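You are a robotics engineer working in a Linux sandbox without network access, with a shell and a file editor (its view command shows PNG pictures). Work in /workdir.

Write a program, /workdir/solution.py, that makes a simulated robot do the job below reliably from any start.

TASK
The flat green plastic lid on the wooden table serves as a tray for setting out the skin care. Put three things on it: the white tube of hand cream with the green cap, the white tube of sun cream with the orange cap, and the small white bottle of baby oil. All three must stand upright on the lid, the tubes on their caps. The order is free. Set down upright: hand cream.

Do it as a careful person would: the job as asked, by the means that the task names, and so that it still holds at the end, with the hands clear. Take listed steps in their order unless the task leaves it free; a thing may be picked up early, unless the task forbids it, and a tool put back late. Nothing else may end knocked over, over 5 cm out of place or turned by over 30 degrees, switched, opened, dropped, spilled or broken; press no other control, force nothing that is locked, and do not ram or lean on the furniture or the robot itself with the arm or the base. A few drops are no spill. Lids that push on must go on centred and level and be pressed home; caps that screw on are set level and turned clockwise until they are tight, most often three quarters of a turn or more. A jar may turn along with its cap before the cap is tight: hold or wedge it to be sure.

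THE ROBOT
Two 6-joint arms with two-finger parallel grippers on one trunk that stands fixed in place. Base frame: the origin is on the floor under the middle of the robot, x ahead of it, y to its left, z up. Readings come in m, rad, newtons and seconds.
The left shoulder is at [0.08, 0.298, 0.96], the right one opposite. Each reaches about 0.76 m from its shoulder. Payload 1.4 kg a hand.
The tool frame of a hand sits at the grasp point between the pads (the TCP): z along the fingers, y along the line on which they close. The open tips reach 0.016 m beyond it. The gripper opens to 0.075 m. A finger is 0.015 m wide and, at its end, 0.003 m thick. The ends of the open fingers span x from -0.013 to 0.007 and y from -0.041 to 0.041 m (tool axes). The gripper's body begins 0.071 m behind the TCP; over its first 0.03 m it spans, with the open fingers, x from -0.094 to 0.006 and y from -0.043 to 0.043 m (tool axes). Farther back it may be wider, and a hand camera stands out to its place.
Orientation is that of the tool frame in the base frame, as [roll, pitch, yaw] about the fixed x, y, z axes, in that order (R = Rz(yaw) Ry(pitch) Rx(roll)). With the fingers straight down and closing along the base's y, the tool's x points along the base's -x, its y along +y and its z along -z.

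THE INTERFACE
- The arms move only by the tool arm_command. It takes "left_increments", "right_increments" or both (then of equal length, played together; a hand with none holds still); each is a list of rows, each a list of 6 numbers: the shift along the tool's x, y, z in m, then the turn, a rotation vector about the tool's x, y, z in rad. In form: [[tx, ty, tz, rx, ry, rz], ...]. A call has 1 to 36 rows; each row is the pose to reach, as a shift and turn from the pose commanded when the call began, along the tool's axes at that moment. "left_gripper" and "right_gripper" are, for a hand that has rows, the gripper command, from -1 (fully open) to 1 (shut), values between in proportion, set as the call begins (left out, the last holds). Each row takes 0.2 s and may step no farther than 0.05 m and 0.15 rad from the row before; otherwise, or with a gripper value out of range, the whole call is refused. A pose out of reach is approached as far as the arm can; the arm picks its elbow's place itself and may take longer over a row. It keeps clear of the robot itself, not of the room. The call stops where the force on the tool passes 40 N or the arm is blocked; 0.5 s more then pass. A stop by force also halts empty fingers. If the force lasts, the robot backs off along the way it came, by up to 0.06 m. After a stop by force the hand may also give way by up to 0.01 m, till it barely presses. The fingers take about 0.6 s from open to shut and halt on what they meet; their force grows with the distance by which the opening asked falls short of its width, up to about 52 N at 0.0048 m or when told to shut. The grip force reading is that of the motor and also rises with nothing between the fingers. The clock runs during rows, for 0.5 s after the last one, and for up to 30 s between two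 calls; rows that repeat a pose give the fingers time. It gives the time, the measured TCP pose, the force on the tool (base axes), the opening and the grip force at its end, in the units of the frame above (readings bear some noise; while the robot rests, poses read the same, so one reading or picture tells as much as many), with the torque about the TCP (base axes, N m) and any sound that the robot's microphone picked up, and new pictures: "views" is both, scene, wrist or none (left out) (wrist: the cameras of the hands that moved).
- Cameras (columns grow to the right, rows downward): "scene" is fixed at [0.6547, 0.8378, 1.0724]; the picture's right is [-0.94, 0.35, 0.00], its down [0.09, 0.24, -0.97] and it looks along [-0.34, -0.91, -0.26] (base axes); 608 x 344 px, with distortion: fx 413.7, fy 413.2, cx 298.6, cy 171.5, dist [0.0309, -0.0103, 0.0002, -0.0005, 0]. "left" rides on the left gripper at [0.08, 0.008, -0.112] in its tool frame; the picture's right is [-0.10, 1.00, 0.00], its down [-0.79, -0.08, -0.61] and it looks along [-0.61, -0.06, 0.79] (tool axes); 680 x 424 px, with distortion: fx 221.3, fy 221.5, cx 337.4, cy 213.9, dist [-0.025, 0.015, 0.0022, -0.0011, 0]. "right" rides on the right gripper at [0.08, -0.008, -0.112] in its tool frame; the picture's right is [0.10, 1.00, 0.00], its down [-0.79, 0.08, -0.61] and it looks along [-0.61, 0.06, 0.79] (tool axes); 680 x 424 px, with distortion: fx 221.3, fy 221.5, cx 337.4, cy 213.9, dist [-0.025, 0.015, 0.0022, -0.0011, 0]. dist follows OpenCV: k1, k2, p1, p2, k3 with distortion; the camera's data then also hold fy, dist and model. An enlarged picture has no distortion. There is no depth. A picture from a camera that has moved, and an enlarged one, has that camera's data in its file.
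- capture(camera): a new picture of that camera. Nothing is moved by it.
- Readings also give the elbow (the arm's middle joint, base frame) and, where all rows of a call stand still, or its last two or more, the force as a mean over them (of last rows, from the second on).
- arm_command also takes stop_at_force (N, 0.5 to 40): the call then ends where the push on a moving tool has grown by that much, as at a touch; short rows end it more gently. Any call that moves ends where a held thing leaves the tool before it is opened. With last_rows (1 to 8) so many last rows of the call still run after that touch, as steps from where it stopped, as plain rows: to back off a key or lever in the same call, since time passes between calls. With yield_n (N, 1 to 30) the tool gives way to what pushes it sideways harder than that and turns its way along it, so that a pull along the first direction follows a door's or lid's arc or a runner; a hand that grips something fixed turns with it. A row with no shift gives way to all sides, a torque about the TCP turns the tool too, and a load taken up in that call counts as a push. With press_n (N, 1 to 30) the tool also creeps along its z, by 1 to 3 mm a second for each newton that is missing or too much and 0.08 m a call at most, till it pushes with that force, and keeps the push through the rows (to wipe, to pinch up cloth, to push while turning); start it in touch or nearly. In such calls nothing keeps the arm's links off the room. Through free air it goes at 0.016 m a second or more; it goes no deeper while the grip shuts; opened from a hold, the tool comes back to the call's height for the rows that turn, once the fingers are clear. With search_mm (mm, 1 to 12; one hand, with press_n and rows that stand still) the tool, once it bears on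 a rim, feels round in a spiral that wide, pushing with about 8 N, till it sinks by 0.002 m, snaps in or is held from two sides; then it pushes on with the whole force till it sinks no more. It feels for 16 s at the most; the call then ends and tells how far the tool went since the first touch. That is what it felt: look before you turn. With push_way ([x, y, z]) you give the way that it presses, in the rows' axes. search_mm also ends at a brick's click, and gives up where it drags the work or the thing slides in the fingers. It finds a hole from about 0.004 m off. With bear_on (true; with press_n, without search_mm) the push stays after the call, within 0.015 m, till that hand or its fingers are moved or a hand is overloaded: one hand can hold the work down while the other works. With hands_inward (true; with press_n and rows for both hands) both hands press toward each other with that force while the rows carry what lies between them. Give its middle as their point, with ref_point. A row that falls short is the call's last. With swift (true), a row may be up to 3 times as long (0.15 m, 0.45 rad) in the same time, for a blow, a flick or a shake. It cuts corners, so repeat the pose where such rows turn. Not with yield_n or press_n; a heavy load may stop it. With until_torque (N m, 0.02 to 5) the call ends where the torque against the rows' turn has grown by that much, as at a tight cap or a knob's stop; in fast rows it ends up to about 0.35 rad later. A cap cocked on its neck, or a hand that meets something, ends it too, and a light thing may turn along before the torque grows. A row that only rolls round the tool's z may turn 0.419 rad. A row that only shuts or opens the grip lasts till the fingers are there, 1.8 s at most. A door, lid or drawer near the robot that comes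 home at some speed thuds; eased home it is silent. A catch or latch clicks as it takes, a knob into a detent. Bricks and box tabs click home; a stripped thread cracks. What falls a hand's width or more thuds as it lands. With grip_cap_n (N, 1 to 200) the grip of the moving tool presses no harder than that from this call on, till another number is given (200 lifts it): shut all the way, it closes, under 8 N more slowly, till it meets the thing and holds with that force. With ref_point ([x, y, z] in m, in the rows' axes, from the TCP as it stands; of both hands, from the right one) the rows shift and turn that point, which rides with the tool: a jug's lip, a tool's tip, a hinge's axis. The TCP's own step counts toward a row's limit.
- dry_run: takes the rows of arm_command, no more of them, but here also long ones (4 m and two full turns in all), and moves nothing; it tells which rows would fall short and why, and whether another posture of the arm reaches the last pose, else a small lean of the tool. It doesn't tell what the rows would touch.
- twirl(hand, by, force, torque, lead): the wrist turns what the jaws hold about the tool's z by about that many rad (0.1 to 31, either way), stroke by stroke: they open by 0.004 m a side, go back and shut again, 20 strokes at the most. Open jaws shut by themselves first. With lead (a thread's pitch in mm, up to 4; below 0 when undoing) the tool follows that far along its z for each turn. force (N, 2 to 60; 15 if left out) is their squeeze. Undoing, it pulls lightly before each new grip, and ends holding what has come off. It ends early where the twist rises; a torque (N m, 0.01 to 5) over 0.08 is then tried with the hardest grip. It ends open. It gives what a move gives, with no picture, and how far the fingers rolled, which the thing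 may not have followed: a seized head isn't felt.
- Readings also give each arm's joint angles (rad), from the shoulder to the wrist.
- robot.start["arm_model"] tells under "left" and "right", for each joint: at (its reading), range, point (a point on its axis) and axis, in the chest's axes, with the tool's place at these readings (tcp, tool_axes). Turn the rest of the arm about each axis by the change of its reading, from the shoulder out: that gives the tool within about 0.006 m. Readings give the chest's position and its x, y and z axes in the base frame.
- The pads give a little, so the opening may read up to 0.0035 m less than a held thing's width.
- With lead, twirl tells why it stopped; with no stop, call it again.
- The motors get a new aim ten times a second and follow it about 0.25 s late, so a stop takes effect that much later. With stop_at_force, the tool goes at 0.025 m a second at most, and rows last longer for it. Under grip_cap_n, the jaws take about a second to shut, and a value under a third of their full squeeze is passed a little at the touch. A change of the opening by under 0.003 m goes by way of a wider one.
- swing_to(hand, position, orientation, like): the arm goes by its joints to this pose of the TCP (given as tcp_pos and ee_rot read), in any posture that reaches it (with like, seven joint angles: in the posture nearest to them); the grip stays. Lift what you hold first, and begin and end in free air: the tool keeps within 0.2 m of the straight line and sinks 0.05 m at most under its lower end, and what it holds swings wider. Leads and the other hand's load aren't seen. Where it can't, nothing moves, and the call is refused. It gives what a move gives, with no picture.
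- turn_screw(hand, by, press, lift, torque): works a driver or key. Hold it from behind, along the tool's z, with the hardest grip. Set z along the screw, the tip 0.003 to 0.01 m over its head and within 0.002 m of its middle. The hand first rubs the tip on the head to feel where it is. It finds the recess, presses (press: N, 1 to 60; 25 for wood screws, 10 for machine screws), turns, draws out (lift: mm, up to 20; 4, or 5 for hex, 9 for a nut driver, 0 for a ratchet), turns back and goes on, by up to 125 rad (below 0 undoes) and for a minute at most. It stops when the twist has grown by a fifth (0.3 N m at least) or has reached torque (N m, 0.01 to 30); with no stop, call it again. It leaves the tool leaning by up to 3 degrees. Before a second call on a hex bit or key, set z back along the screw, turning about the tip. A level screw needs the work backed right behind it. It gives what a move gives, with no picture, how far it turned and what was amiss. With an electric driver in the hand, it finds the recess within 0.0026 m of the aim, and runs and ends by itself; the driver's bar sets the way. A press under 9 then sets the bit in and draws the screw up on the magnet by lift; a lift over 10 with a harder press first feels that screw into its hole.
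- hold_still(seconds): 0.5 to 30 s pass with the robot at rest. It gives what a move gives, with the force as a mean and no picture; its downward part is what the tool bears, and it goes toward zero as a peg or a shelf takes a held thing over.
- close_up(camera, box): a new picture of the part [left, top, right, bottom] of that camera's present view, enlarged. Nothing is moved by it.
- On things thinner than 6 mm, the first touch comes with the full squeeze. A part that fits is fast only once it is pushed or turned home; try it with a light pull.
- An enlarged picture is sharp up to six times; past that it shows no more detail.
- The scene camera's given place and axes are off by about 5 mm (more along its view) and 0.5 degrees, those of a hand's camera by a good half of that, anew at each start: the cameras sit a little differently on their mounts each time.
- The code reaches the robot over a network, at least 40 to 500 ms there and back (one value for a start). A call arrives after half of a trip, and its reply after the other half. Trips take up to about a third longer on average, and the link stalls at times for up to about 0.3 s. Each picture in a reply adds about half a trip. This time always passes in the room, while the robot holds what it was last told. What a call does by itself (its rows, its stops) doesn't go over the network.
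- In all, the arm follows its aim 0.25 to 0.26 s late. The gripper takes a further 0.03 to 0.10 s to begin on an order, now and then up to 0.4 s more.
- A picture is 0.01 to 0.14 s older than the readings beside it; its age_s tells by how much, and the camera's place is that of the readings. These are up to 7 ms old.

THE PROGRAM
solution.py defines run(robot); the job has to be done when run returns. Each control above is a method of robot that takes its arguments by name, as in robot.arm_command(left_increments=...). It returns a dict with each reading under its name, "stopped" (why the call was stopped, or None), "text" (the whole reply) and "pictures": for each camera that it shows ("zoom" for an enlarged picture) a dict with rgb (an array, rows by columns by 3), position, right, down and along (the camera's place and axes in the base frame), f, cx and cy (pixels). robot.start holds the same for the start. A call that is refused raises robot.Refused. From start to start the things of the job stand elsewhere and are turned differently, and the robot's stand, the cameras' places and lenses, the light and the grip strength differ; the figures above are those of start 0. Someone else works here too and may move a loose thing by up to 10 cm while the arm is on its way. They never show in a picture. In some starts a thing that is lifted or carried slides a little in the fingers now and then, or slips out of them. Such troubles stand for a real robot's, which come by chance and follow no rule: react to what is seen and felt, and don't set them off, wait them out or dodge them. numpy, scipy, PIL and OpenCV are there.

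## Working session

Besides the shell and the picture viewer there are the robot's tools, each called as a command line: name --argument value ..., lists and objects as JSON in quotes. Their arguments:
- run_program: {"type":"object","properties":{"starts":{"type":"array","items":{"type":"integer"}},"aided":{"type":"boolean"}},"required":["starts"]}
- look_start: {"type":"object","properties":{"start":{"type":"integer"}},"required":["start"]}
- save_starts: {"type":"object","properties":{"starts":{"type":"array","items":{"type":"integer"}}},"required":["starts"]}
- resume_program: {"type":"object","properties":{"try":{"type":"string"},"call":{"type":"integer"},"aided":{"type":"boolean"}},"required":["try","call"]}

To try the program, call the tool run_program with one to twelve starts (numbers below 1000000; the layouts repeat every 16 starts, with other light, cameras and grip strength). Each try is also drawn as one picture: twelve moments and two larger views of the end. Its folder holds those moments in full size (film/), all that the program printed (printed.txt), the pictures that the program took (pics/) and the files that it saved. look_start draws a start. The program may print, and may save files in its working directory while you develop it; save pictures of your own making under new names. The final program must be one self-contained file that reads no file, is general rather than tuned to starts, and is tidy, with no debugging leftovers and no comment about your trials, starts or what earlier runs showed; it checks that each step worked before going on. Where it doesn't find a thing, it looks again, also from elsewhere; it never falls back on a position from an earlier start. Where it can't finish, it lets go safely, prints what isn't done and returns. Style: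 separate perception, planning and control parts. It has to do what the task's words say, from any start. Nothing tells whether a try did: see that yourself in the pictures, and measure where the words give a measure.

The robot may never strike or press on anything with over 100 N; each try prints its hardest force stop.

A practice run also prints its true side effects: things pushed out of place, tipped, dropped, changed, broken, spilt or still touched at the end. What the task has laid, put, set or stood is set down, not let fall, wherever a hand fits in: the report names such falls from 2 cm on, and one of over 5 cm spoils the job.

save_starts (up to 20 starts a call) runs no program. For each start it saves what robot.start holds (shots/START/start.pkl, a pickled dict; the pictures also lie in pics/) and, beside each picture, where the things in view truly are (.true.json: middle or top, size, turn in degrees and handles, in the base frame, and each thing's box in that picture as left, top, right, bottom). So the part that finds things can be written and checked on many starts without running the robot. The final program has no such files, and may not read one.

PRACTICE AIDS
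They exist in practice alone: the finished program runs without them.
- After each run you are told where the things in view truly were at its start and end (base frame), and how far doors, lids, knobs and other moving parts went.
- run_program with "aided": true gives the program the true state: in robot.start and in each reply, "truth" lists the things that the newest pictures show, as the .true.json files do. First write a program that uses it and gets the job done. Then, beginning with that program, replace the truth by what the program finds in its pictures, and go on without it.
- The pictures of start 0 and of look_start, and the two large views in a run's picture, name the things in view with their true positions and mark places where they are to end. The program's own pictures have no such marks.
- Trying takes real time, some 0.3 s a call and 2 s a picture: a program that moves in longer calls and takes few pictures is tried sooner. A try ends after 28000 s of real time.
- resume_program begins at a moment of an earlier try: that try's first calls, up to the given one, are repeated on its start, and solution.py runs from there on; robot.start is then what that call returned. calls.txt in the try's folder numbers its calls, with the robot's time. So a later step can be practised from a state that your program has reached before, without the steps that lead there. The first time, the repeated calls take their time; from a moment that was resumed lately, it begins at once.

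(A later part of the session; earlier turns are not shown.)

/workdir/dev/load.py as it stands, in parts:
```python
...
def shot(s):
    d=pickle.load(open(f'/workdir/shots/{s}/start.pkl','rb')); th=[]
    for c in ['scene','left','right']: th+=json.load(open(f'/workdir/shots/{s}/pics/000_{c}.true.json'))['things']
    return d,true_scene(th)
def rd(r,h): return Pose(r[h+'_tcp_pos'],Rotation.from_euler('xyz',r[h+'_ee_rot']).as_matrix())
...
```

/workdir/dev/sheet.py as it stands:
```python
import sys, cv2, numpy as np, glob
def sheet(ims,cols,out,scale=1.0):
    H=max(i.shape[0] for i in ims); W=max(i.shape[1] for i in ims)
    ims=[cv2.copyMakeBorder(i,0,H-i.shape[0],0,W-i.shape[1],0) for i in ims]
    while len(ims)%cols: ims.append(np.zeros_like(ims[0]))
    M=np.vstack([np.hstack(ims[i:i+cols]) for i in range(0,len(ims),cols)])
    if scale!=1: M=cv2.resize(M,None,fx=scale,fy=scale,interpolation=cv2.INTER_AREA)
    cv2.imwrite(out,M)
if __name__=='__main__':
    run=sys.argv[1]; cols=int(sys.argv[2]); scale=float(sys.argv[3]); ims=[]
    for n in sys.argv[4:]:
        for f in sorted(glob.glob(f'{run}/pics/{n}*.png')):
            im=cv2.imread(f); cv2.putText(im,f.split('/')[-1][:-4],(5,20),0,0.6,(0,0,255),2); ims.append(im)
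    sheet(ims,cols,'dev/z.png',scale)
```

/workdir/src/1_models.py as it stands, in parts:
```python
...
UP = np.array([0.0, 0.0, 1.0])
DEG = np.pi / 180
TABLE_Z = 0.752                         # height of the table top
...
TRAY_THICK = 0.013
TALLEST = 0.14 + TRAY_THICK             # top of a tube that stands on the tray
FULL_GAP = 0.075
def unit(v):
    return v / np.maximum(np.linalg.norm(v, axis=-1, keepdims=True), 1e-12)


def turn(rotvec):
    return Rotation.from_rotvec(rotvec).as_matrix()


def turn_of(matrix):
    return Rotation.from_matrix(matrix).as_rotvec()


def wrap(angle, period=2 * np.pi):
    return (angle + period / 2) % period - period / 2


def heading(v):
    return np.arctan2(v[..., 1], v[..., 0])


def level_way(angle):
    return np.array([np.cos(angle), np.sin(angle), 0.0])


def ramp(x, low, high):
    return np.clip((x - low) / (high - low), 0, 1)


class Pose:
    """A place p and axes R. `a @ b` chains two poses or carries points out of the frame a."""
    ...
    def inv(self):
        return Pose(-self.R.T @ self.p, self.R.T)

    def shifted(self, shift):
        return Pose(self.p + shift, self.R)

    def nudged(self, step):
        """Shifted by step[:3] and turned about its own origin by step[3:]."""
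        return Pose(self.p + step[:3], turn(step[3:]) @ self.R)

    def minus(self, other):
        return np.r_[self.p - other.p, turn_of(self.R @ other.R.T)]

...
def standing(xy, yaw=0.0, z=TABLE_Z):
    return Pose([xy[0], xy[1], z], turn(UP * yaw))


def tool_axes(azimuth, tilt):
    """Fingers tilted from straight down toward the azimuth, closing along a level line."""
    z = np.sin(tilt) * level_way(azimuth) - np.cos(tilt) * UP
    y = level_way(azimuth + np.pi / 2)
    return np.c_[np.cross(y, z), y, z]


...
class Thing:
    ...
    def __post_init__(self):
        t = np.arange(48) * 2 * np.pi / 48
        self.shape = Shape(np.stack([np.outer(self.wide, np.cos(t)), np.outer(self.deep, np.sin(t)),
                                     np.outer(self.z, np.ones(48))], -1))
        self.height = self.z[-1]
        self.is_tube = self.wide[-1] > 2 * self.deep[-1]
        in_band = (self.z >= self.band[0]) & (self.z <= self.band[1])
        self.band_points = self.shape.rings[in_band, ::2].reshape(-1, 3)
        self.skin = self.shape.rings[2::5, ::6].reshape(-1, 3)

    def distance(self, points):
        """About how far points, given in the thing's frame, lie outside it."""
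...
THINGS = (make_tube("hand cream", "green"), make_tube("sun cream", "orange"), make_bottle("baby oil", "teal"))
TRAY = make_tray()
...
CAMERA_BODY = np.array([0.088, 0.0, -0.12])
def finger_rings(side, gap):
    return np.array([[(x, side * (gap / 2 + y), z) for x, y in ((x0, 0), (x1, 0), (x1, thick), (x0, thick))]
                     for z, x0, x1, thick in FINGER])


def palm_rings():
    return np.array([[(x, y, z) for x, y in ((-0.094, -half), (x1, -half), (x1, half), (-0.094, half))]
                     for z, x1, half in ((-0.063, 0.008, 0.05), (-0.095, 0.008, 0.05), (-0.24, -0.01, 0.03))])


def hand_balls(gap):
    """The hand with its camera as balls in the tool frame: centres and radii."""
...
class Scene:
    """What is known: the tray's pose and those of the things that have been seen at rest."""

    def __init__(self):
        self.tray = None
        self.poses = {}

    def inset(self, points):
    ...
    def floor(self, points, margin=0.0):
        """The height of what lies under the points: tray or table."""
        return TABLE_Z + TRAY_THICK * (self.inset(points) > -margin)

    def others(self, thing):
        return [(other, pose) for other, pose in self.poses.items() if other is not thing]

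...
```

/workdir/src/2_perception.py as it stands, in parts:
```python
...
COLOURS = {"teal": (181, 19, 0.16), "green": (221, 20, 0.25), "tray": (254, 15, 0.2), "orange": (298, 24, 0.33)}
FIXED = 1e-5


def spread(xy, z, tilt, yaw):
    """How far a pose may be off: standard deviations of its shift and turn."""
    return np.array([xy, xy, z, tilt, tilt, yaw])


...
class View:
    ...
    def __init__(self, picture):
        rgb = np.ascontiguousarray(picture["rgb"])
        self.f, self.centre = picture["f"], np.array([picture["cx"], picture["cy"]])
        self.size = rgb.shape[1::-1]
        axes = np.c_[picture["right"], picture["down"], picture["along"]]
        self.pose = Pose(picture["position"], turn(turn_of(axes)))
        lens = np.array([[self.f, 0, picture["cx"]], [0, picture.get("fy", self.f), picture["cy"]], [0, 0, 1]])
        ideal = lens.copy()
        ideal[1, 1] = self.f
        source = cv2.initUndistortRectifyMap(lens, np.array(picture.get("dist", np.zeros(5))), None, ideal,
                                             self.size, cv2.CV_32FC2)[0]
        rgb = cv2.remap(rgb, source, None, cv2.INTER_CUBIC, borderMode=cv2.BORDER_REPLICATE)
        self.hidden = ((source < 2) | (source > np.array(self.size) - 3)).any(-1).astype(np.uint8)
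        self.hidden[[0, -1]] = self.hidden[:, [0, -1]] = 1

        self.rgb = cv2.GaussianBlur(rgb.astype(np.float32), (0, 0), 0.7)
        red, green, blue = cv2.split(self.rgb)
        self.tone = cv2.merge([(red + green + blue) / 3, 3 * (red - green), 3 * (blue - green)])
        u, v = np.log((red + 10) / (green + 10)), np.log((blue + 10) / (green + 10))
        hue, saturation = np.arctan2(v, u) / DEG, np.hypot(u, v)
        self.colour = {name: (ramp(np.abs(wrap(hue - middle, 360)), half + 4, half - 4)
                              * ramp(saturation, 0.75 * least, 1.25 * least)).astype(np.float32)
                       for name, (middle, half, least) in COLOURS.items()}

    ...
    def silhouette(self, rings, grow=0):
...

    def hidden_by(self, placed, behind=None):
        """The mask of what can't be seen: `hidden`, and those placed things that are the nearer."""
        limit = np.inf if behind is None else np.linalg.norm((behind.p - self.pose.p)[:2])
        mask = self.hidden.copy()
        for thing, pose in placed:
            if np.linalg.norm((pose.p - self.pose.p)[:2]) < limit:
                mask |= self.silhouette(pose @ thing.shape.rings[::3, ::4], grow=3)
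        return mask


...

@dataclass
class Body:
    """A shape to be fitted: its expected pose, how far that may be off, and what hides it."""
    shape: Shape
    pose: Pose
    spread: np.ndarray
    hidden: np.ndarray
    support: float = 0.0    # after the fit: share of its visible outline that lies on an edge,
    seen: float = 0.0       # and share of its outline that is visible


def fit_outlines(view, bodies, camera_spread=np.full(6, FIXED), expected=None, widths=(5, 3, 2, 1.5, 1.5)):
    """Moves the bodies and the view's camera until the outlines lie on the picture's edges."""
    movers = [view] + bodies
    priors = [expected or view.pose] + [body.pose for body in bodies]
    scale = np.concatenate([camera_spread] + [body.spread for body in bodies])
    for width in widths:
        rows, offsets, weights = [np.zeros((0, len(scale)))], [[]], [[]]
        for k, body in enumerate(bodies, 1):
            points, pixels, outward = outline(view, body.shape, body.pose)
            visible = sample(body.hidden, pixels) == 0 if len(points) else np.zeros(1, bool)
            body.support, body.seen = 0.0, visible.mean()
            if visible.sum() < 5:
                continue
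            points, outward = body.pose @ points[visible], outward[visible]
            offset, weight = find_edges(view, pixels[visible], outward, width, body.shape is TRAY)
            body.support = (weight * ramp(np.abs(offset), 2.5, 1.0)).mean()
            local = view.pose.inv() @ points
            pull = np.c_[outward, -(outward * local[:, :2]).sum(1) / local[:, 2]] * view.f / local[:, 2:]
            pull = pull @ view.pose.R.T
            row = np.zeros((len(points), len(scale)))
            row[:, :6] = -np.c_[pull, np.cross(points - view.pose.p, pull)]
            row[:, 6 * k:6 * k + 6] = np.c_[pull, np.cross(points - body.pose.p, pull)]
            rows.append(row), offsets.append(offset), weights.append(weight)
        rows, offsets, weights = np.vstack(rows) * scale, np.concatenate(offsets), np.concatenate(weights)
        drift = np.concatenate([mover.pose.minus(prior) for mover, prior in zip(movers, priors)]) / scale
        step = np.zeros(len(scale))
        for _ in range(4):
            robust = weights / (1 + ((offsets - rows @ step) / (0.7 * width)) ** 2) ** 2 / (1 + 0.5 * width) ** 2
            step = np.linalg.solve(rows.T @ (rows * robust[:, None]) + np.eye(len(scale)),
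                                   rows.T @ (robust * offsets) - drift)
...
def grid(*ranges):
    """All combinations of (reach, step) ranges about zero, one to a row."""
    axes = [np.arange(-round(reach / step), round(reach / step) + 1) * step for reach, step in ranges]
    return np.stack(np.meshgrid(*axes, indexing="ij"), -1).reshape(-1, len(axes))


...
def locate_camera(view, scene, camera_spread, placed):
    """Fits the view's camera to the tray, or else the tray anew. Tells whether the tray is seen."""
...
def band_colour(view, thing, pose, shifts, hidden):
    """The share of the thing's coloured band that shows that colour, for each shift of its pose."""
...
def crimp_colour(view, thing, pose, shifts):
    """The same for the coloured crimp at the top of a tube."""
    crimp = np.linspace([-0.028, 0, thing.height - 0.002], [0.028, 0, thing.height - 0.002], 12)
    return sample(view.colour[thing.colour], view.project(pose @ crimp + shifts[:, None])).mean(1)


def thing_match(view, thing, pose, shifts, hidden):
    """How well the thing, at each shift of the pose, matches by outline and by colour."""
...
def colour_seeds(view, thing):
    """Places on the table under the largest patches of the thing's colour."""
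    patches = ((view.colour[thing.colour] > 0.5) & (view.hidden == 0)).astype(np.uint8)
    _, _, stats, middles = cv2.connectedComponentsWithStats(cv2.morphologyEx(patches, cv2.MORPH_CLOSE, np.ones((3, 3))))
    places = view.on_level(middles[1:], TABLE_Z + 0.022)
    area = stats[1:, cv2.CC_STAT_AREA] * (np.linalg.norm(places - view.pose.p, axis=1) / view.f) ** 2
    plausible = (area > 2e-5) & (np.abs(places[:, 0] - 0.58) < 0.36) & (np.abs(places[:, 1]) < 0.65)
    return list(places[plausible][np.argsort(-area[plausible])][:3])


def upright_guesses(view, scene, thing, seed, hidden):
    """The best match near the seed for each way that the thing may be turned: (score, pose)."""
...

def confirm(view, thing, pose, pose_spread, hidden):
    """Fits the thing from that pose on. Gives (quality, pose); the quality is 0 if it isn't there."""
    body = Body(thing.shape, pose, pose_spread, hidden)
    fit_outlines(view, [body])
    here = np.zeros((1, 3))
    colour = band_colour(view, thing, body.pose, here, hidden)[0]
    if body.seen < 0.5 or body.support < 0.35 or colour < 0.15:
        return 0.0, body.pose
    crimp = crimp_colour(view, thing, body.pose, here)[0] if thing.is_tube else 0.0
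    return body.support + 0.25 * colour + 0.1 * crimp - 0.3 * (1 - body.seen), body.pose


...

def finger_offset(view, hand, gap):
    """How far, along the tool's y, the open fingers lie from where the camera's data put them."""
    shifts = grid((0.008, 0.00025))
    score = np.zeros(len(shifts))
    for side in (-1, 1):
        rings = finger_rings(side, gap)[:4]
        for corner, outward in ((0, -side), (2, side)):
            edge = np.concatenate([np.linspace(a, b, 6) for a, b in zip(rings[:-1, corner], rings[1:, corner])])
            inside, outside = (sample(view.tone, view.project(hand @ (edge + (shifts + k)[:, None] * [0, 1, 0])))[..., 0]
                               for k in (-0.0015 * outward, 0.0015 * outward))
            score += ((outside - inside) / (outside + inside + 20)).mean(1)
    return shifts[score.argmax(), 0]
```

View /workdir/dev/z.png

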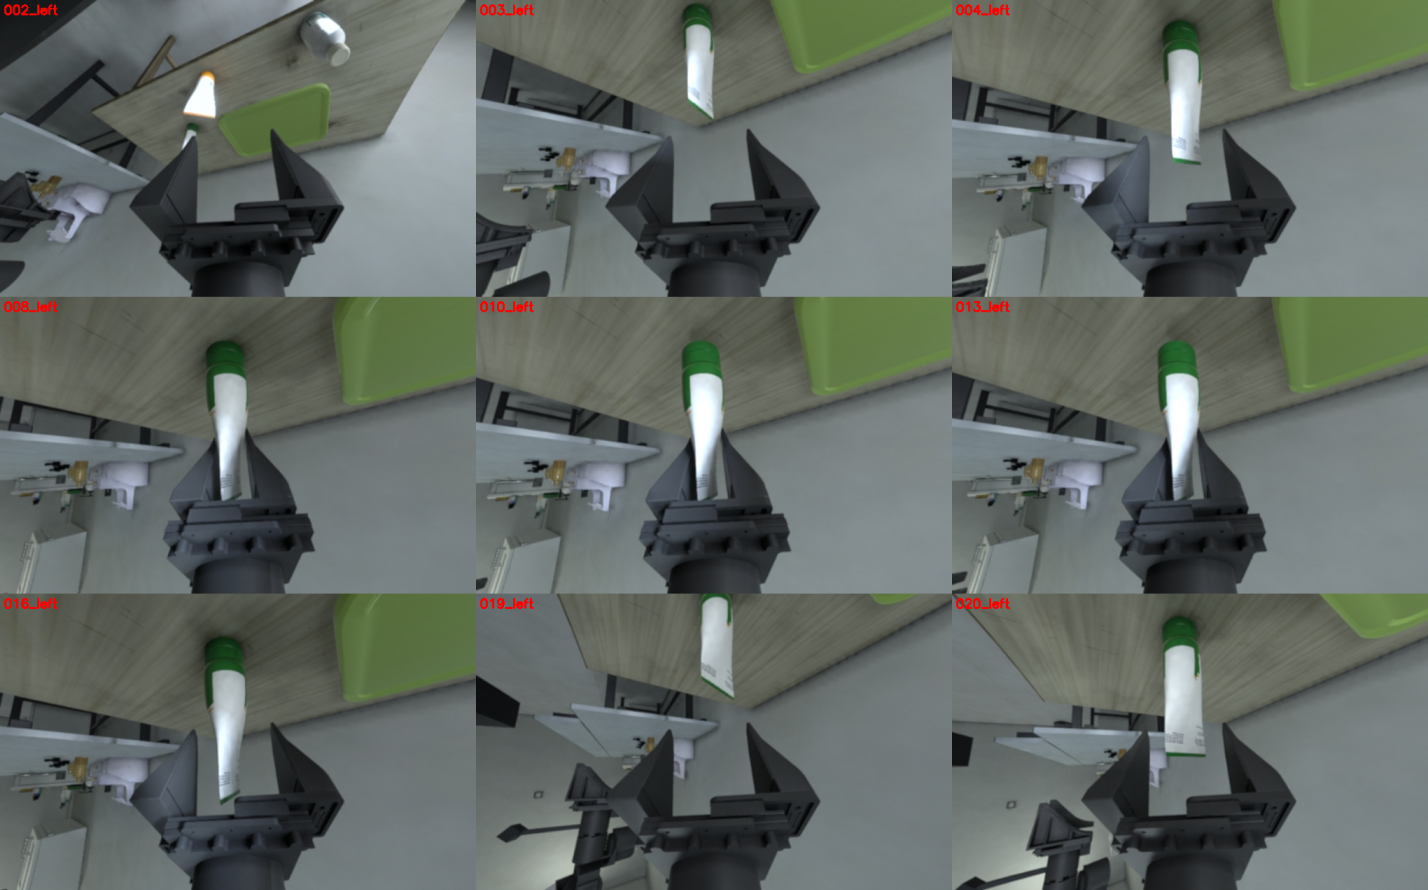

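```bash
cd /workdir && python3 - <<'EOF'
import re
p='src/2_perception.py'; s=open(p).read()

s=s.replace('''        self.hidden[[0, -1]] = self.hidden[:, [0, -1]] = 1
''','''        self.hidden[[0, -1]] = self.hidden[:, [0, -1]] = 1
        self.fingers, self.finger_range = np.zeros_like(self.hidden), 0.0
''')
s=s.replace('''    def hidden_by(self, placed, behind=None):
        """The mask of what can't be seen: `hidden`, and those placed things that are the nearer."""
        limit = np.inf if behind is None else np.linalg.norm((behind.p - self.pose.p)[:2])
        mask = self.hidden.copy()
        for thing, pose in placed:
            if np.linalg.norm((pose.p - self.pose.p)[:2]) < limit:
                mask |= self.silhouette(pose @ thing.shape.rings[::3, ::4], grow=3)
        return mask
''','''    def range_to(self, pose):
        return np.linalg.norm((pose.p - self.pose.p)[:2])

    def hide_hand(self, hand, gap):
        self.hidden |= self.silhouette(hand @ palm_rings(), grow=4)
        for side in (-1, 1):
            self.fingers |= self.silhouette(hand @ finger_rings(side, gap), grow=4)
        self.finger_range = self.range_to(hand) + 0.025

    def hidden_by(self, placed, behind=None):
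        """The mask of what can't be seen: `hidden`, and the fingers and placed things if they are the nearer."""
        limit = np.inf if behind is None else self.range_to(behind)
        mask = self.hidden | self.fingers if self.finger_range < limit else self.hidden.copy()
        for thing, pose in placed:
            if self.range_to(pose) < limit:
                mask |= self.silhouette(pose @ thing.coarse_rings, grow=3)
        return mask
''')
s=s.replace('''    """A shape to be fitted: its expected pose, how far that may be off, and what hides it."""
    shape: Shape
    pose: Pose
    spread: np.ndarray
    hidden: np.ndarray
''','''    """A shape to be fitted: its first pose, how far it may lie from the expected one, and what hides it."""
    shape: Shape
    pose: Pose
    spread: np.ndarray
    hidden: np.ndarray
    expected: Pose = None
''')
s=s.replace("[body.pose for body in bodies]\n    scale","[body.expected or body.pose for body in bodies]\n    scale")
i=s.index('def confirm(')
s=s[:i]+'''@dataclass
class Sighting:
    """A thing fitted to a view: the quality of the match, and the shares that show colour and are in sight."""
    quality: float
    pose: Pose = None
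    colour: float = 0.0
    seen: float = 0.0


def confirm(view, thing, pose, pose_spread, hidden):
    """Fits the thing from that pose on."""
    body = Body(thing.shape, pose, pose_spread, hidden)
    near = np.linalg.norm(pose.p - view.pose.p) < 0.0015 * view.f
    fit_outlines(view, [body], widths=(9, 6, 4, 3, 2, 1.5) if near else (5, 3, 2, 1.5, 1.5))
    here = np.zeros((1, 3))
    colour = band_colour(view, thing, body.pose, here, hidden)[0]
    crimp = crimp_colour(view, thing, body.pose, here)[0] if thing.is_tube else 0.0
    quality = body.support + 0.25 * colour + 0.1 * crimp - 0.3 * (1 - body.seen)
    return Sighting(quality * (body.seen > 0.45), body.pose, colour, body.seen)


def best_of(sightings):
    return max(sightings, key=lambda sighting: sighting.quality, default=Sighting(0.0))


def find_thing(view, scene, thing, slack):
    """Looks for the thing where it was, and anywhere else. Gives the sightings for both."""
    loose = slack + spread(0.01, 0, 0, 10 * DEG * thing.is_tube)
    others, known = scene.others(thing), scene.poses.get(thing)
    there = Sighting(0.0)
    if known is not None:
        hidden = view.hidden_by(others, known)
        there = confirm(view, thing, known, loose, hidden)
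        if thing.is_tube and there.seen > 0.45:
            turned = (Pose(there.pose.p, turn(UP * yaw) @ there.pose.R) for yaw in np.arange(15, 180, 15) * DEG)
            other_way = max(turned, key=lambda pose: thing_match(view, thing, pose, np.zeros((1, 3)), hidden)[0])
            rival = confirm(view, thing, other_way, loose, hidden)
            there = rival if rival.quality > there.quality + 0.04 else there
    if there.quality > SURE:
        return there, Sighting(0.0)
    guesses = []
    for seed in colour_seeds(view, thing):
        hidden = view.hidden_by(others, Pose(seed))
        guesses += [guess + (hidden,) for guess in upright_guesses(view, scene, thing, seed, hidden)]
    found = [confirm(view, thing, pose, loose, hidden) for _, pose, hidden in sorted(guesses, key=lambda g: -g[0])[:4]]
    return there, best_of(sighting for sighting in found if sighting.colour > 0.15)


def observe(view, scene, camera_spread):
    """Updates the scene from the view, and the view's pose from the scene. Tells whether the tray is seen."""
    expected = view.pose
    tray_seen = locate_camera(view, scene, camera_spread, list(scene.poses.items()))
    if scene.tray is None:
        return False
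    slack = spread(0, 0.002, 0.5 * DEG, FIXED) if tray_seen else spread(0, camera_spread[2], camera_spread[3], FIXED)
    bodies, sighted = {}, Scene(scene.tray, scene.poses)
    for thing in THINGS:
        if thing is scene.held:
            continue
        known = scene.poses.get(thing)
        there, anywhere = find_thing(view, sighted, thing, slack)
        if anywhere.quality > max(FOUND, there.quality + 0.05):
            there = anywhere
        elif there.quality < STILL_THERE:
            if there.seen > 0.8 and there.quality < GONE and view.grain(known) < 1.5 * FINE_GRAIN:
                scene.forget(thing)
            continue
        stayed = known is not None and np.linalg.norm((there.pose.p - known.p)[:2]) < 0.02
        rest = scene.at_rest(there.pose)
        doubt = 0.005 if stayed else 0.02
        bodies[thing] = Body(thing.shape, there.pose, spread(doubt, FIXED, FIXED, 15 * DEG if thing.is_tube else FIXED),
                             view.hidden_by(sighted.others(thing), rest), Pose(known.p, rest.R) if stayed else rest)
        sighted.poses[thing] = rest
        if not stayed:
            scene.forget(thing)
    tray = [Body(TRAY, scene.tray, np.full(6, FIXED), view.hidden_by(sighted.poses.items()))] * tray_seen
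    fit_outlines(view, tray + list(bodies.values()), camera_spread, expected, widths=(3, 2, 2, 1.5))
    for thing, body in bodies.items():
        if view.grain(body.pose) < 1.5 * scene.grain.get(thing, np.inf):
            scene.poses[thing], scene.grain[thing] = scene.at_rest(body.pose), view.grain(body.pose)
    return tray_seen


def find_held(view, thing, hand, hold):
    """The thing in the hand, expected at the hand's pose `hold` in the thing's frame."""
    def attempt(slide, swing):
        pivot = Pose(R=turn([0, swing, 0]))
        pose = hand @ pivot @ hold.inv() @ Pose(-slide * UP)
        return confirm(view, thing, pose, spread(0.004, 0.006, 4 * DEG, 12 * DEG if thing.is_tube else FIXED), view.hidden)

    sighting = attempt(0, 0)
    if sighting.quality < SURE:
        sighting = best_of([sighting] + [attempt(slide, swing * DEG) for slide in (0, 0.012, 0.025) for swing in (-12, 0, 12)])
    return sighting


'''+s[s.index('def finger_offset('):]
s=s.replace('''FIXED = 1e-5
''','''FIXED = 1e-5
GONE, STILL_THERE, FOUND, SURE = 0.35, 0.5, 0.65, 0.85      # qualities of a match
FINE_GRAIN = 0.001                                          # metres to a pixel in a near view
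''')
s=s.replace('''    def hide_hand(self''','''    def grain(self, pose):
        """Metres to a pixel at that place."""
        return np.linalg.norm(pose.p - self.pose.p) / self.f

    def hide_hand(self''')
s=s.replace("(view.hidden == 0)).astype(np.uint8)\n    _, _, stats","((view.hidden | view.fingers) == 0)).astype(np.uint8)\n    _, _, stats")
open(p,'w').write(s)

p='src/1_models.py'; s=open(p).read()
s=s.replace('''        self.skin = self.shape.rings[2::5, ::6].reshape(-1, 3)
''','''        self.coarse_rings = self.shape.rings[np.r_[1:len(self.z) - 2:4, -2], ::4]
        self.skin = self.coarse_rings.reshape(-1, 3)
''')
s=s.replace('''    def __init__(self):
        self.tray = None
        self.poses = {}
''','''    def __init__(self, tray=None, poses=()):
        self.tray, self.poses = tray, dict(poses)
        self.grain = {}     # of the view that each pose comes from
        self.held = None

    def forget(self, thing):
        self.poses.pop(thing, None)
        self.grain.pop(thing, None)
''')
s=s.replace('''    def others(self, thing):''','''    def at_rest(self, pose):
        """The nearest pose in which a thing stands on what is under it."""
        return standing(pose.p, heading(pose.R[:, 0]), self.floor(pose.p))

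    def others(self, thing):''')
open(p,'w').write(s)
EOF
cat > src/3_planning.py <<'EOF'


# ======================================================================================
# Planning
# ======================================================================================

JOINTS = [0, 1, 3, 4, 5, 6]             # those of the seven readings that move
TILTS = np.arange(30, 56, 5) * DEG      # of the fingers from straight down; more tilt reaches farther
LEAST_ROOM, AMPLE_ROOM = 0.008, 0.035
CARRY_Z = TABLE_Z + TRAY_THICK + 0.025  # of a carried thing's foot
FREE_Z = TABLE_Z + TALLEST + 0.03       # above this the hand is clear of all things
SLOT_PITCH = 0.105                      # between the things in their row on the tray


def angle_about(axis, a, b):
    return np.arctan2(axis @ np.cross(a, b), a @ b - (a @ axis) * (b @ axis))


class Arm:
    """The kinematics of one arm. `error` leads from the tool's pose as read to its true one."""

    def __init__(self, start, side):
        model = start["arm_model"][side]
        self.side, self.error = side, Pose()
        self.zero, self.limits = np.array(model["at"])[JOINTS], np.array(model["range"])[JOINTS]
        self.points = np.array(model["point"])[JOINTS] + start["chest position"]
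        self.axes = unit(np.array(model["axis"])[JOINTS])
        self.tool = Pose(np.add(model["tcp"], start["chest position"]), turn(turn_of(np.transpose(model["tool_axes"]))))
        self.wrist = self.points[5] + self.axes[5] * (self.axes[5] @ (self.points[4] - self.points[5]))
        self.upper, self.fore = np.diff(self.points[1:4], axis=0)
        self.lengths = np.linalg.norm([self.upper, self.fore], axis=1)

    def about(self, joint, angle):
        R = turn(self.axes[joint] * angle)
        return Pose(self.points[joint] - R @ self.points[joint], R)

    def tool_at(self, joints):
        pose = self.tool
        for joint in reversed(range(6)):
            pose = self.about(joint, joints[joint] - self.zero[joint]) @ pose
        return pose

    def solve(self, reading):
        """The joint angles for a pose as read, and how much farther the arm could stretch there."""
        motion, pitch_axis = reading @ self.tool.inv(), self.axes[1]
        swing = angle_about(self.axes[0], self.wrist - self.points[0], motion @ self.wrist - self.points[0])
        motion = self.about(0, -swing) @ motion
        roll_axis = motion.R @ self.axes[5]
        pitch = angle_about(pitch_axis, self.axes[4], np.cross(pitch_axis, roll_axis))
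        pitched = turn(pitch_axis * pitch)
        bend = angle_about(self.axes[4], self.axes[5], roll_axis @ pitched)
        rest = (pitched @ turn(self.axes[4] * bend)).T @ motion.R
        roll = angle_about(self.axes[5], self.axes[4], rest @ self.axes[4])
        span = motion @ self.wrist + pitched @ (self.points[3] - self.wrist) - self.points[1]
        fold = np.arccos(np.clip((span @ span - self.lengths @ self.lengths) / (2 * self.lengths.prod()), -1, 1))
        elbow = fold - angle_about(pitch_axis, self.upper, self.fore)
        shoulder = angle_about(pitch_axis, self.upper + turn(pitch_axis * elbow) @ self.fore, span)
        joints = self.zero + [swing, shoulder, elbow, wrap(pitch - shoulder - elbow), bend, roll]
        return joints, self.lengths.sum() - np.linalg.norm(span)

    def strain(self, *poses):
        """A cost that grows toward the edge of the arm's reach, and is infinite beyond it."""
        worst = 0.0
        for pose in poses:
            reading = pose @ self.error.inv()
            x, y, z = reading @ CAMERA_BODY
            if (x < 0.205 and z < 0.89) or (np.hypot(x - 0.07, abs(y) - 0.3) < 0.115 and z < 1.05):
                return np.inf   # the camera would meet the robot's shelf or a shoulder
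            joints, stretch = self.solve(reading)
            play = np.abs(self.limits - joints[:, None]).min()
            if stretch < 0.008 or play < 0.04 or (np.sign(self.limits - joints[:, None]).prod(1) > 0).any():
                return np.inf
            worst = max(worst, ramp(stretch, 0.04, 0.008) ** 2 + ramp(play, 0.2, 0.04) ** 2)
        return worst

    def bearing(self, place):
        return heading(place - self.points[0])


def between(a, b, share):
    return a.nudged(share * b.minus(a))


def swept(path):
    """Poses at short steps along a path of poses."""
    poses = [path[0]]
    for a, b in zip(path, path[1:]):
        step = b.minus(a)
        count = int((np.linalg.norm(step[:3]) + 0.15 * np.linalg.norm(step[3:])) / 0.015) + 1
        poses += [a.nudged(step * k / count) for k in range(1, count + 1)]
    return poses


def room(placed, path, balls):
    """The least distance between the placed things and balls that ride along the path with the hand."""
    centres, radii = balls
    points = np.array([pose @ centres for pose in swept(path)])
    x, y, z = np.moveaxis(points, -1, 0)
    lamp = np.max([x - 0.4, 0.51 - np.abs(y), z - 0.87], axis=0)    # may be clamped to a near corner of the table
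    return (np.min([lamp] + [thing.distance(pose.inv() @ points) for thing, pose in placed], axis=0) - radii).min()


def crowding(distance):
    return 3 * ramp(distance, AMPLE_ROOM, LEAST_ROOM) ** 2 if distance > LEAST_ROOM else np.inf


def lowest(hand, balls):
    return ((hand @ balls[0])[:, 2] - balls[1]).min()


def raised(hand):
    """The same pose, lifted if need be to where the hand is above all things."""
    return hand.shifted(UP * max(0.0, FREE_Z - lowest(hand, hand_balls(FULL_GAP))))


def azimuth_of(hand):
    return heading(hand.R[:, 1]) - np.pi / 2


def cheapest(options, further):
    """The best of (cost, item) options, when further(item) gives an added cost and what comes of the item."""
    best = (np.inf, None)
    for cost, item in sorted(options, key=lambda option: option[0]):
        if cost >= best[0]:
            break
        added, outcome = further(item)
        if cost + added < best[0]:
            best = (cost + added, outcome)
    return best


@dataclass
class Grasp:
    thing: Thing
    arm: Arm
    hold: Pose          # the hand in the thing's frame
    gap: float          # of the open fingers
    style: tuple        # is the same for grasps that differ only by their azimuth
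    way_out: tuple = None

    def path(self, pose):
        """For the thing at that pose: the hand at the thing, just clear of it, and above it."""
        return exit_path(pose @ self.hold, self.way_out)


def exit_path(hand, way_out):
    back, up = way_out
    clear = hand.shifted(up * UP - back * level_way(azimuth_of(hand)))
    return [hand, clear, raised(clear.shifted(-0.3 * back * level_way(azimuth_of(hand))))]


def plan_exit(scene, arm, thing, pose, hand, gap):
    """The cheapest way for the open hand to leave the thing, or to come to it: (cost, way out)."""
    def further(way_out):
        path, balls = exit_path(hand, way_out), hand_balls(gap)
        cost = arm.strain(*path)
        if cost < np.inf:
            cost += crowding(room(scene.others(thing), path, balls))
        if cost < np.inf:
            cost += crowding(2 * room([(thing, pose)], path, balls)) / 6
        return cost, way_out

    return cheapest([(0.0, (0.05, 0.05)), (0.15, (0.02, 0.065)), (0.3, (0.065, 0.015)), (0.5, (0.0, 0.07))], further)


def upright_grasps(arm, thing, pose):
    """Options (cost, grasp). A tube is best taken by its flat faces, onto which the fingers turn it."""
    radial, width_way = arm.bearing(pose.p), heading(pose.R[:, 0])
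    if thing.is_tube:
        styles = [(0.0, width_way, np.arange(-35, 36, 7), 0.093, 0.06),
                  (1.2, width_way + np.pi / 2, np.arange(-8, 9, 8), 0.08, FULL_GAP)]
    else:
        styles = [(0.0, radial, np.arange(-60, 61, 12), 0.085, FULL_GAP)]
    for base, square, skews, height, gap in styles:
        for skew in skews * DEG:
            aside = wrap(square + skew - radial, np.pi)
            for tilt in TILTS:
                place = pose.p + height * UP - 0.004 * level_way(radial + aside)
                hold = pose.inv() @ Pose(place, tool_axes(radial + aside, tilt))
                cost = base + 0.3 * aside ** 2 + 0.8 * abs(tilt - 35 * DEG) + thing.is_tube * 0.5 * (skew / (25 * DEG)) ** 2
                yield cost, Grasp(thing, arm, hold, gap, (thing, arm, height, tilt))


def slot_of(scene, thing):
    """Where along the tray the thing belongs: they keep the order in which they are lined up."""
    along = {other: (scene.tray.inv() @ pose.p)[1] for other, pose in scene.poses.items()}
    return SLOT_PITCH * (sum(np.sign(along[thing] - y) for y in along.values()) / 2)


def plan_spot(scene, grasp, slot):
    """The best pose for the thing on the tray: (cost, pose)."""
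    thing, arm = grasp.thing, grasp.arm
    options = []
    for x, y in grid((0.07, 0.0175), (0.105, 0.0175)):
        for aside in np.arange(-45, 46, 15) * DEG:
            cost = 14 * abs(y - slot) + 4 * abs(x) + ramp(abs(x), 0.05, 0.1) + 0.5 * aside ** 2
            options.append((cost, (scene.tray @ [x, y, TRAY_THICK], aside)))

    def further(option):
        place, aside = option
        pose = standing(place, arm.bearing(place) + aside - azimuth_of(grasp.hold), place[2])
        hand = pose @ grasp.hold
        cost = arm.strain(hand, hand.shifted(UP * (CARRY_Z - place[2])))
        if cost < np.inf:
            cost += crowding(room(scene.others(thing), [pose], (thing.skin, 0.012)))
        if cost < np.inf:
            cost += plan_exit(scene, arm, thing, pose, hand, grasp.gap)[0]
        return cost, pose

    return cheapest(options, further)


def loaded_balls(grasp):
    centres, radii = hand_balls(grasp.gap - 0.025)
    skin = grasp.hold.inv() @ grasp.thing.skin
    return np.concatenate([centres, skin]), np.r_[radii, np.zeros(len(skin))]


def plan_carry(scene, grasp, pose, spot):
    """The hand's path that takes the thing from its pose to above the spot, round or else over the others."""
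    first, last = (Pose([*end.p[:2], CARRY_Z], scene.at_rest(end).R) @ grasp.hold for end in (pose, spot))
    options = [(0.0, [first, last])]
    for share in (0.0, 0.5, 1.0):
        for way in np.arange(8) * np.pi / 4:
            for aside in (0.06, 0.12):
                corner = between(first, last, share).shifted(aside * level_way(way))
                length = np.linalg.norm(corner.p - first.p) + np.linalg.norm(last.p - corner.p)
                options.append((0.1 + 3 * (length - np.linalg.norm(last.p - first.p)), [first, corner, last]))
    lift = UP * (FREE_Z - CARRY_Z)
    options.append((4.0, [first, first.shifted(lift), last.shifted(lift), last]))

    def further(path):
        cost = grasp.arm.strain(*path[1:-1])
        if cost < np.inf:
            cost += crowding(room(scene.others(grasp.thing), path, loaded_balls(grasp))) / 2
        return cost + np.linalg.norm(last.p - first.p), path

    return cheapest(options, further)


def plan_grasp(scene, things, hands, allowed):
    """The grasp that makes the easiest next move of one of the things onto the tray, or None."""
    spots = {}

    def further(grasp):
        thing, pose = grasp.thing, scene.poses[grasp.thing]
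        cost, grasp.way_out = plan_exit(scene, grasp.arm, thing, pose, pose @ grasp.hold, grasp.gap)
        if cost < np.inf:
            if grasp.style not in spots:
                spots[grasp.style] = plan_spot(scene, grasp, slot_of(scene, thing))
            cost += spots[grasp.style][0]
        if cost < np.inf:
            spot = spots[grasp.style][1]
            yaw = grasp.arm.bearing(spot.p) - azimuth_of(grasp.hold)
            cost += plan_carry(scene, grasp, pose, standing(spot.p, yaw))[0] + allowed(grasp)
        return cost, grasp

    options = []
    for thing in things:
        for arm, hand in hands:
            for cost, grasp in upright_grasps(arm, thing, scene.poses[thing]):
                travel = np.linalg.norm((scene.poses[thing] @ grasp.hold.p - hand.p)[:2])
                options.append((cost + min(3 * travel, 0.6), grasp))
    return cheapest(options, further)[1]


def lookout(arm, target, shift):
    """A pose high above the table from which the hand's camera sees the target beside the fingers."""
    place = np.array([0.33, arm.points[0, 1] * 0.65, 1.1]) + shift
    offset = target - place
    azimuth = np.clip(heading(offset + [0.12, 0, 0]), -50 * DEG, 50 * DEG)
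    tilt = np.clip(72 * DEG - np.arctan2(0.07 - offset[2], np.linalg.norm(offset[:2]) + 0.11), 10 * DEG, 40 * DEG)
    return Pose(place, tool_axes(azimuth, tilt))


def parking(arm):
    return Pose([0.3, arm.points[0, 1] * 1.35, 1.04], tool_axes(0.0, 10 * DEG))
EOF
python3 - <<'EOF'
exec(open('/workdir/dev/load.py').read())
np.set_printoptions(precision=3)
d,T=shot(0)
for side in ('left','right'):
    a=Arm(d,side)
    print(a.solve(rd(d,side)), np.array(d[side+'_joint angles'])[JOINTS])
    rng=np.random.default_rng(0); e=0
    for i in range(200):
        q=a.zero+rng.uniform(-.6,.6,6); e=max(e,np.abs(a.solve(a.tool_at(q))[0]-q).max())
    print(e)
import cProfile
for s in range(16):
    d,S=shot(s); arms=[(Arm(d,h),rd(d,h)) for h in ('left','right')]
    todo=list(S.poses); line=f'{s:2d}'; t0=time.time()
    while todo:
        g=plan_grasp(S,todo,arms,lambda g:0)
        if g is None: line+=' NONE'; break
        p=S.poses[g.thing]; c,spot=plan_spot(S,g,slot_of(S,g.thing)); cc,path=plan_carry(S,g,p,spot)
        H=p@g.hold
        line+=f' | {g.thing.name[:4]} {g.arm.side[0]} h{g.style[2]*1000:.0f} t{g.style[3]/DEG:.0f} az{wrap(azimuth_of(H))/DEG:4.0f} sk{wrap(azimuth_of(g.hold),np.pi)/DEG*g.thing.is_tube:4.0f} {g.way_out[0]:.2f} r{room(S.others(g.thing),g.path(p),hand_balls(g.gap))*1000:3.0f} {(S.tray.inv()@spot.p)[:2]*1000//1} c{c:.1f} n{len(path)}'
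        S.poses[g.thing]=spot; todo.remove(g.thing)
    print(line,f'{time.time()-t0:.1f}s')
EOF
```

```text
Still running in the background as job /tmp/bash_jobs.1000/303a7fd3f7ce (pid 1813).
```

```bash
cat /tmp/bash_jobs.1000/303a7fd3f7ce/stdout /tmp/bash_jobs.1000/303a7fd3f7ce/stderr; top -bn1 | head -12; kill -- -$(cat /tmp/bash_jobs.1000/303a7fd3f7ce/pid)
```

```text
top - 16:45:31 up 58 min,  0 users,  load average: 1.00, 0.88, 0.52
Tasks: 74 total, 2 running, 72 sleep, 0 d-sleep, 0 stopped, 0 zombie
%Cpu(s): 48.8 us,  2.3 sy,  0.0 ni, 46.5 id,  2.3 wa,  0.0 hi,  0.0 si,  0.0 st 
MiB Mem :   3987.3 total,   3777.1 free,    284.8 used,     98.5 buff/cache     
MiB Swap:      0.0 total,      0.0 free,      0.0 used.   3702.5 avail Mem 

  PID USER      PR  NI    VIRT    RES    SHR S  %CPU  %MEM     TIME+ COMMAND
 1817 agent     20   0  475764  87328  44712 R  98.6   2.1   9:46.14 python3.13
    1 root      10 -10   67500  13020   9904 S   0.0   0.3   0:13.84 process_a+
    2 root      20   0       0      0      0 S   0.0   0.0   0:00.00 kthreadd
    3 root      20   0       0      0      0 S   0.0   0.0   0:00.00 pool_work+
    4 root       0 -20       0      0      0 I   0.0   0.0   0:00.00 kworker/R+
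```

```bash
cd /workdir && cat > dev/t3.py <<'EOF'
exec(open('/workdir/dev/load.py').read())
np.set_printoptions(precision=3)
for s in map(int,sys.argv[1:]):
    d,S=shot(s); arms=[(Arm(d,h),rd(d,h)) for h in ('left','right')]
    todo=list(S.poses); line=f'{s:2d}'; t0=time.time()
    while todo:
        g=plan_grasp(S,todo,arms,lambda g:0)
        if g is None: line+=' NONE'; break
        p=S.poses[g.thing]; c,spot=plan_spot(S,g,slot_of(S,g.thing)); cc,path=plan_carry(S,g,p,spot)
        H=p@g.hold; xy=(S.tray.inv()@spot.p)[:2]*1000
        line+=f' | {g.thing.name[:4]} {g.arm.side[0]} h{g.style[2]*1000:.0f} t{g.style[3]/DEG:.0f} az{wrap(azimuth_of(H))/DEG:4.0f} sk{wrap(azimuth_of(g.hold),np.pi)/DEG*g.thing.is_tube:4.0f} {g.way_out[0]:.2f} r{room(S.others(g.thing),g.path(p),hand_balls(g.gap))*1000:3.0f} {xy[0]:3.0f},{xy[1]:4.0f} c{c:.1f} n{len(path)}'
        S.poses[g.thing]=spot; todo.remove(g.thing)
    print(line,f'{time.time()-t0:.1f}s',flush=True)
EOF
timeout 60 python3 - <<'EOF'
exec(open('/workdir/dev/load.py').read())
np.set_printoptions(precision=3)
d,T=shot(0)
for side in ('left','right'):
    a=Arm(d,side)
    print(a.solve(rd(d,side)), np.array(d[side+'_joint angles'])[JOINTS])
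    rng=np.random.default_rng(0); e=0; t0=time.time()
    for i in range(200):
        q=a.zero+rng.uniform(-.6,.6,6); e=max(e,np.abs(a.solve(a.tool_at(q))[0]-q).max())
    print(e,(time.time()-t0)/200,flush=True)
import timeit
print(timeit.timeit(lambda:turn([.1,.2,.3]),number=1000),timeit.timeit(lambda:turn_of(np.eye(3)),number=1000),timeit.timeit(lambda:np.cross(UP,UP),number=1000),timeit.timeit(lambda:hand_balls(.07),number=1000),timeit.timeit(lambda:cv2.Rodrigues(UP)[0],number=1000),timeit.timeit(lambda:cv2.Rodrigues(np.eye(3))[0],number=1000))
EOF
timeout 200 python3 -m cProfile -s cumtime dev/t3.py 0 | head -40 | cut -c1-260
```

```text
(array([0.119, 0.013, 1.864, 1.252, 1.576, 0.116]), np.float64(0.16105171213038671)) [0.117 0.014 1.864 1.251 1.576 0.117]
0.0001868660042216863 0.0010954892635345458
(array([-0.276,  0.116,  1.759,  1.267,  1.583, -0.27 ]), np.float64(0.14169324476495526)) [-0.276  0.115  1.759  1.267  1.583 -0.269]
0.00015447460762718634 0.0010772347450256348
0.013706012000056944 0.1580108369998925 0.051137340999957814 0.4897573289999855 0.009833782999976393 0.02013782900030492
 0 | baby l h85 t35 az  35 sk   0 0.05 r 76   0, 105 c0.0 n2 | hand l h93 t35 az -13 sk   0 0.05 r 53   0,-105 c0.1 n2 | sun  l h93 t35 az-109 sk  14 0.05 r133   0, -17 c1.3 n2 105.5s
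         41944457 function calls (41927638 primitive calls) in 106.493 seconds

   Ordered by: cumulative time

   ncalls  tottime  percall  cumtime  percall filename:lineno(function)
    386/1    0.011    0.000  106.496  106.496 {built-in method builtins.exec}
        1    0.002    0.002  106.496  106.496 t3.py:1(<module>)
   2175/9    0.152    0.000  105.144   11.683 3_planning.py:120(cheapest)
        3    0.007    0.002  102.079   34.026 3_planning.py:241(plan_grasp)
      301    0.029    0.000  101.836    0.338 3_planning.py:245(further)
       47    0.179    0.004   67.313    1.432 3_planning.py:190(plan_spot)
    17699    0.248    0.000   66.326    0.004 3_planning.py:199(further)
    28897    1.885    0.000   49.287    0.002 3_planning.py:61(strain)
    44329    3.765    0.000   44.157    0.001 3_planning.py:43(solve)
     1911    0.009    0.000   43.620    0.023 3_planning.py:152(plan_exit)
     6202    0.138    0.000   43.552    0.007 3_planning.py:154(further)
    17582    1.748    0.000   38.047    0.002 3_planning.py:94(room)
      214    0.194    0.001   34.620    0.162 3_planning.py:219(plan_carry)
     4996    0.250    0.000   31.030    0.006 3_planning.py:232(further)
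   311279    9.232    0.000   28.098    0.000 numeric.py:1556(cross)
   265974    3.925    0.000   27.950    0.000 3_planning.py:15(angle_about)
   951419    4.943    0.000   17.629    0.000 numeric.py:1482(moveaxis)
    17582    1.608    0.000   15.545    0.001 3_planning.py:84(swept)
    31665    7.109    0.000   11.713    0.000 1_models.py:138(distance)
    37870    0.453    0.000   10.798    0.000 1_models.py:75(minus)
  1919985    7.024    0.000   10.686    0.000 numeric.py:1420(normalize_axis_tuple)
    17138    2.050    0.000    9.694    0.001 1_models.py:199(hand_balls)
    37872    2.549    0.000    9.006    0.000 1_models.py:34(turn_of)
   582921    7.787    0.000    8.547    0.000 1_models.py:60(__matmul__)
   403066    6.583    0.000    6.583    0.000 1_models.py:30(turn)
   207406    1.752    0.000    5.260    0.000 1_models.py:71(nudged)
     6205    0.108    0.000    4.455    0.001 3_planning.py:146(exit_path)
     6205    0.074    0.000    4.073    0.001 3_planning.py:111(raised)
    37872    1.972    0.000    3.882    0.000 numeric.py:2373(isclose)
    63333    0.274    0.000    3.656    0.000 _function_base_impl.py:1527(interp)
   137114    2.287    0.000    3.619    0.000 function_base.py:26(linspace)
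     4728    0.091    0.000    3.421    0.001 3_planning.py:213(loaded_balls)
    63333    3.249    0.000    3.249    0.000 {built-in method numpy._core._multiarray_umath.interp}
   186677    0.642    0.000    3.230    0.000 fromnumeric.py:2241(clip)
```

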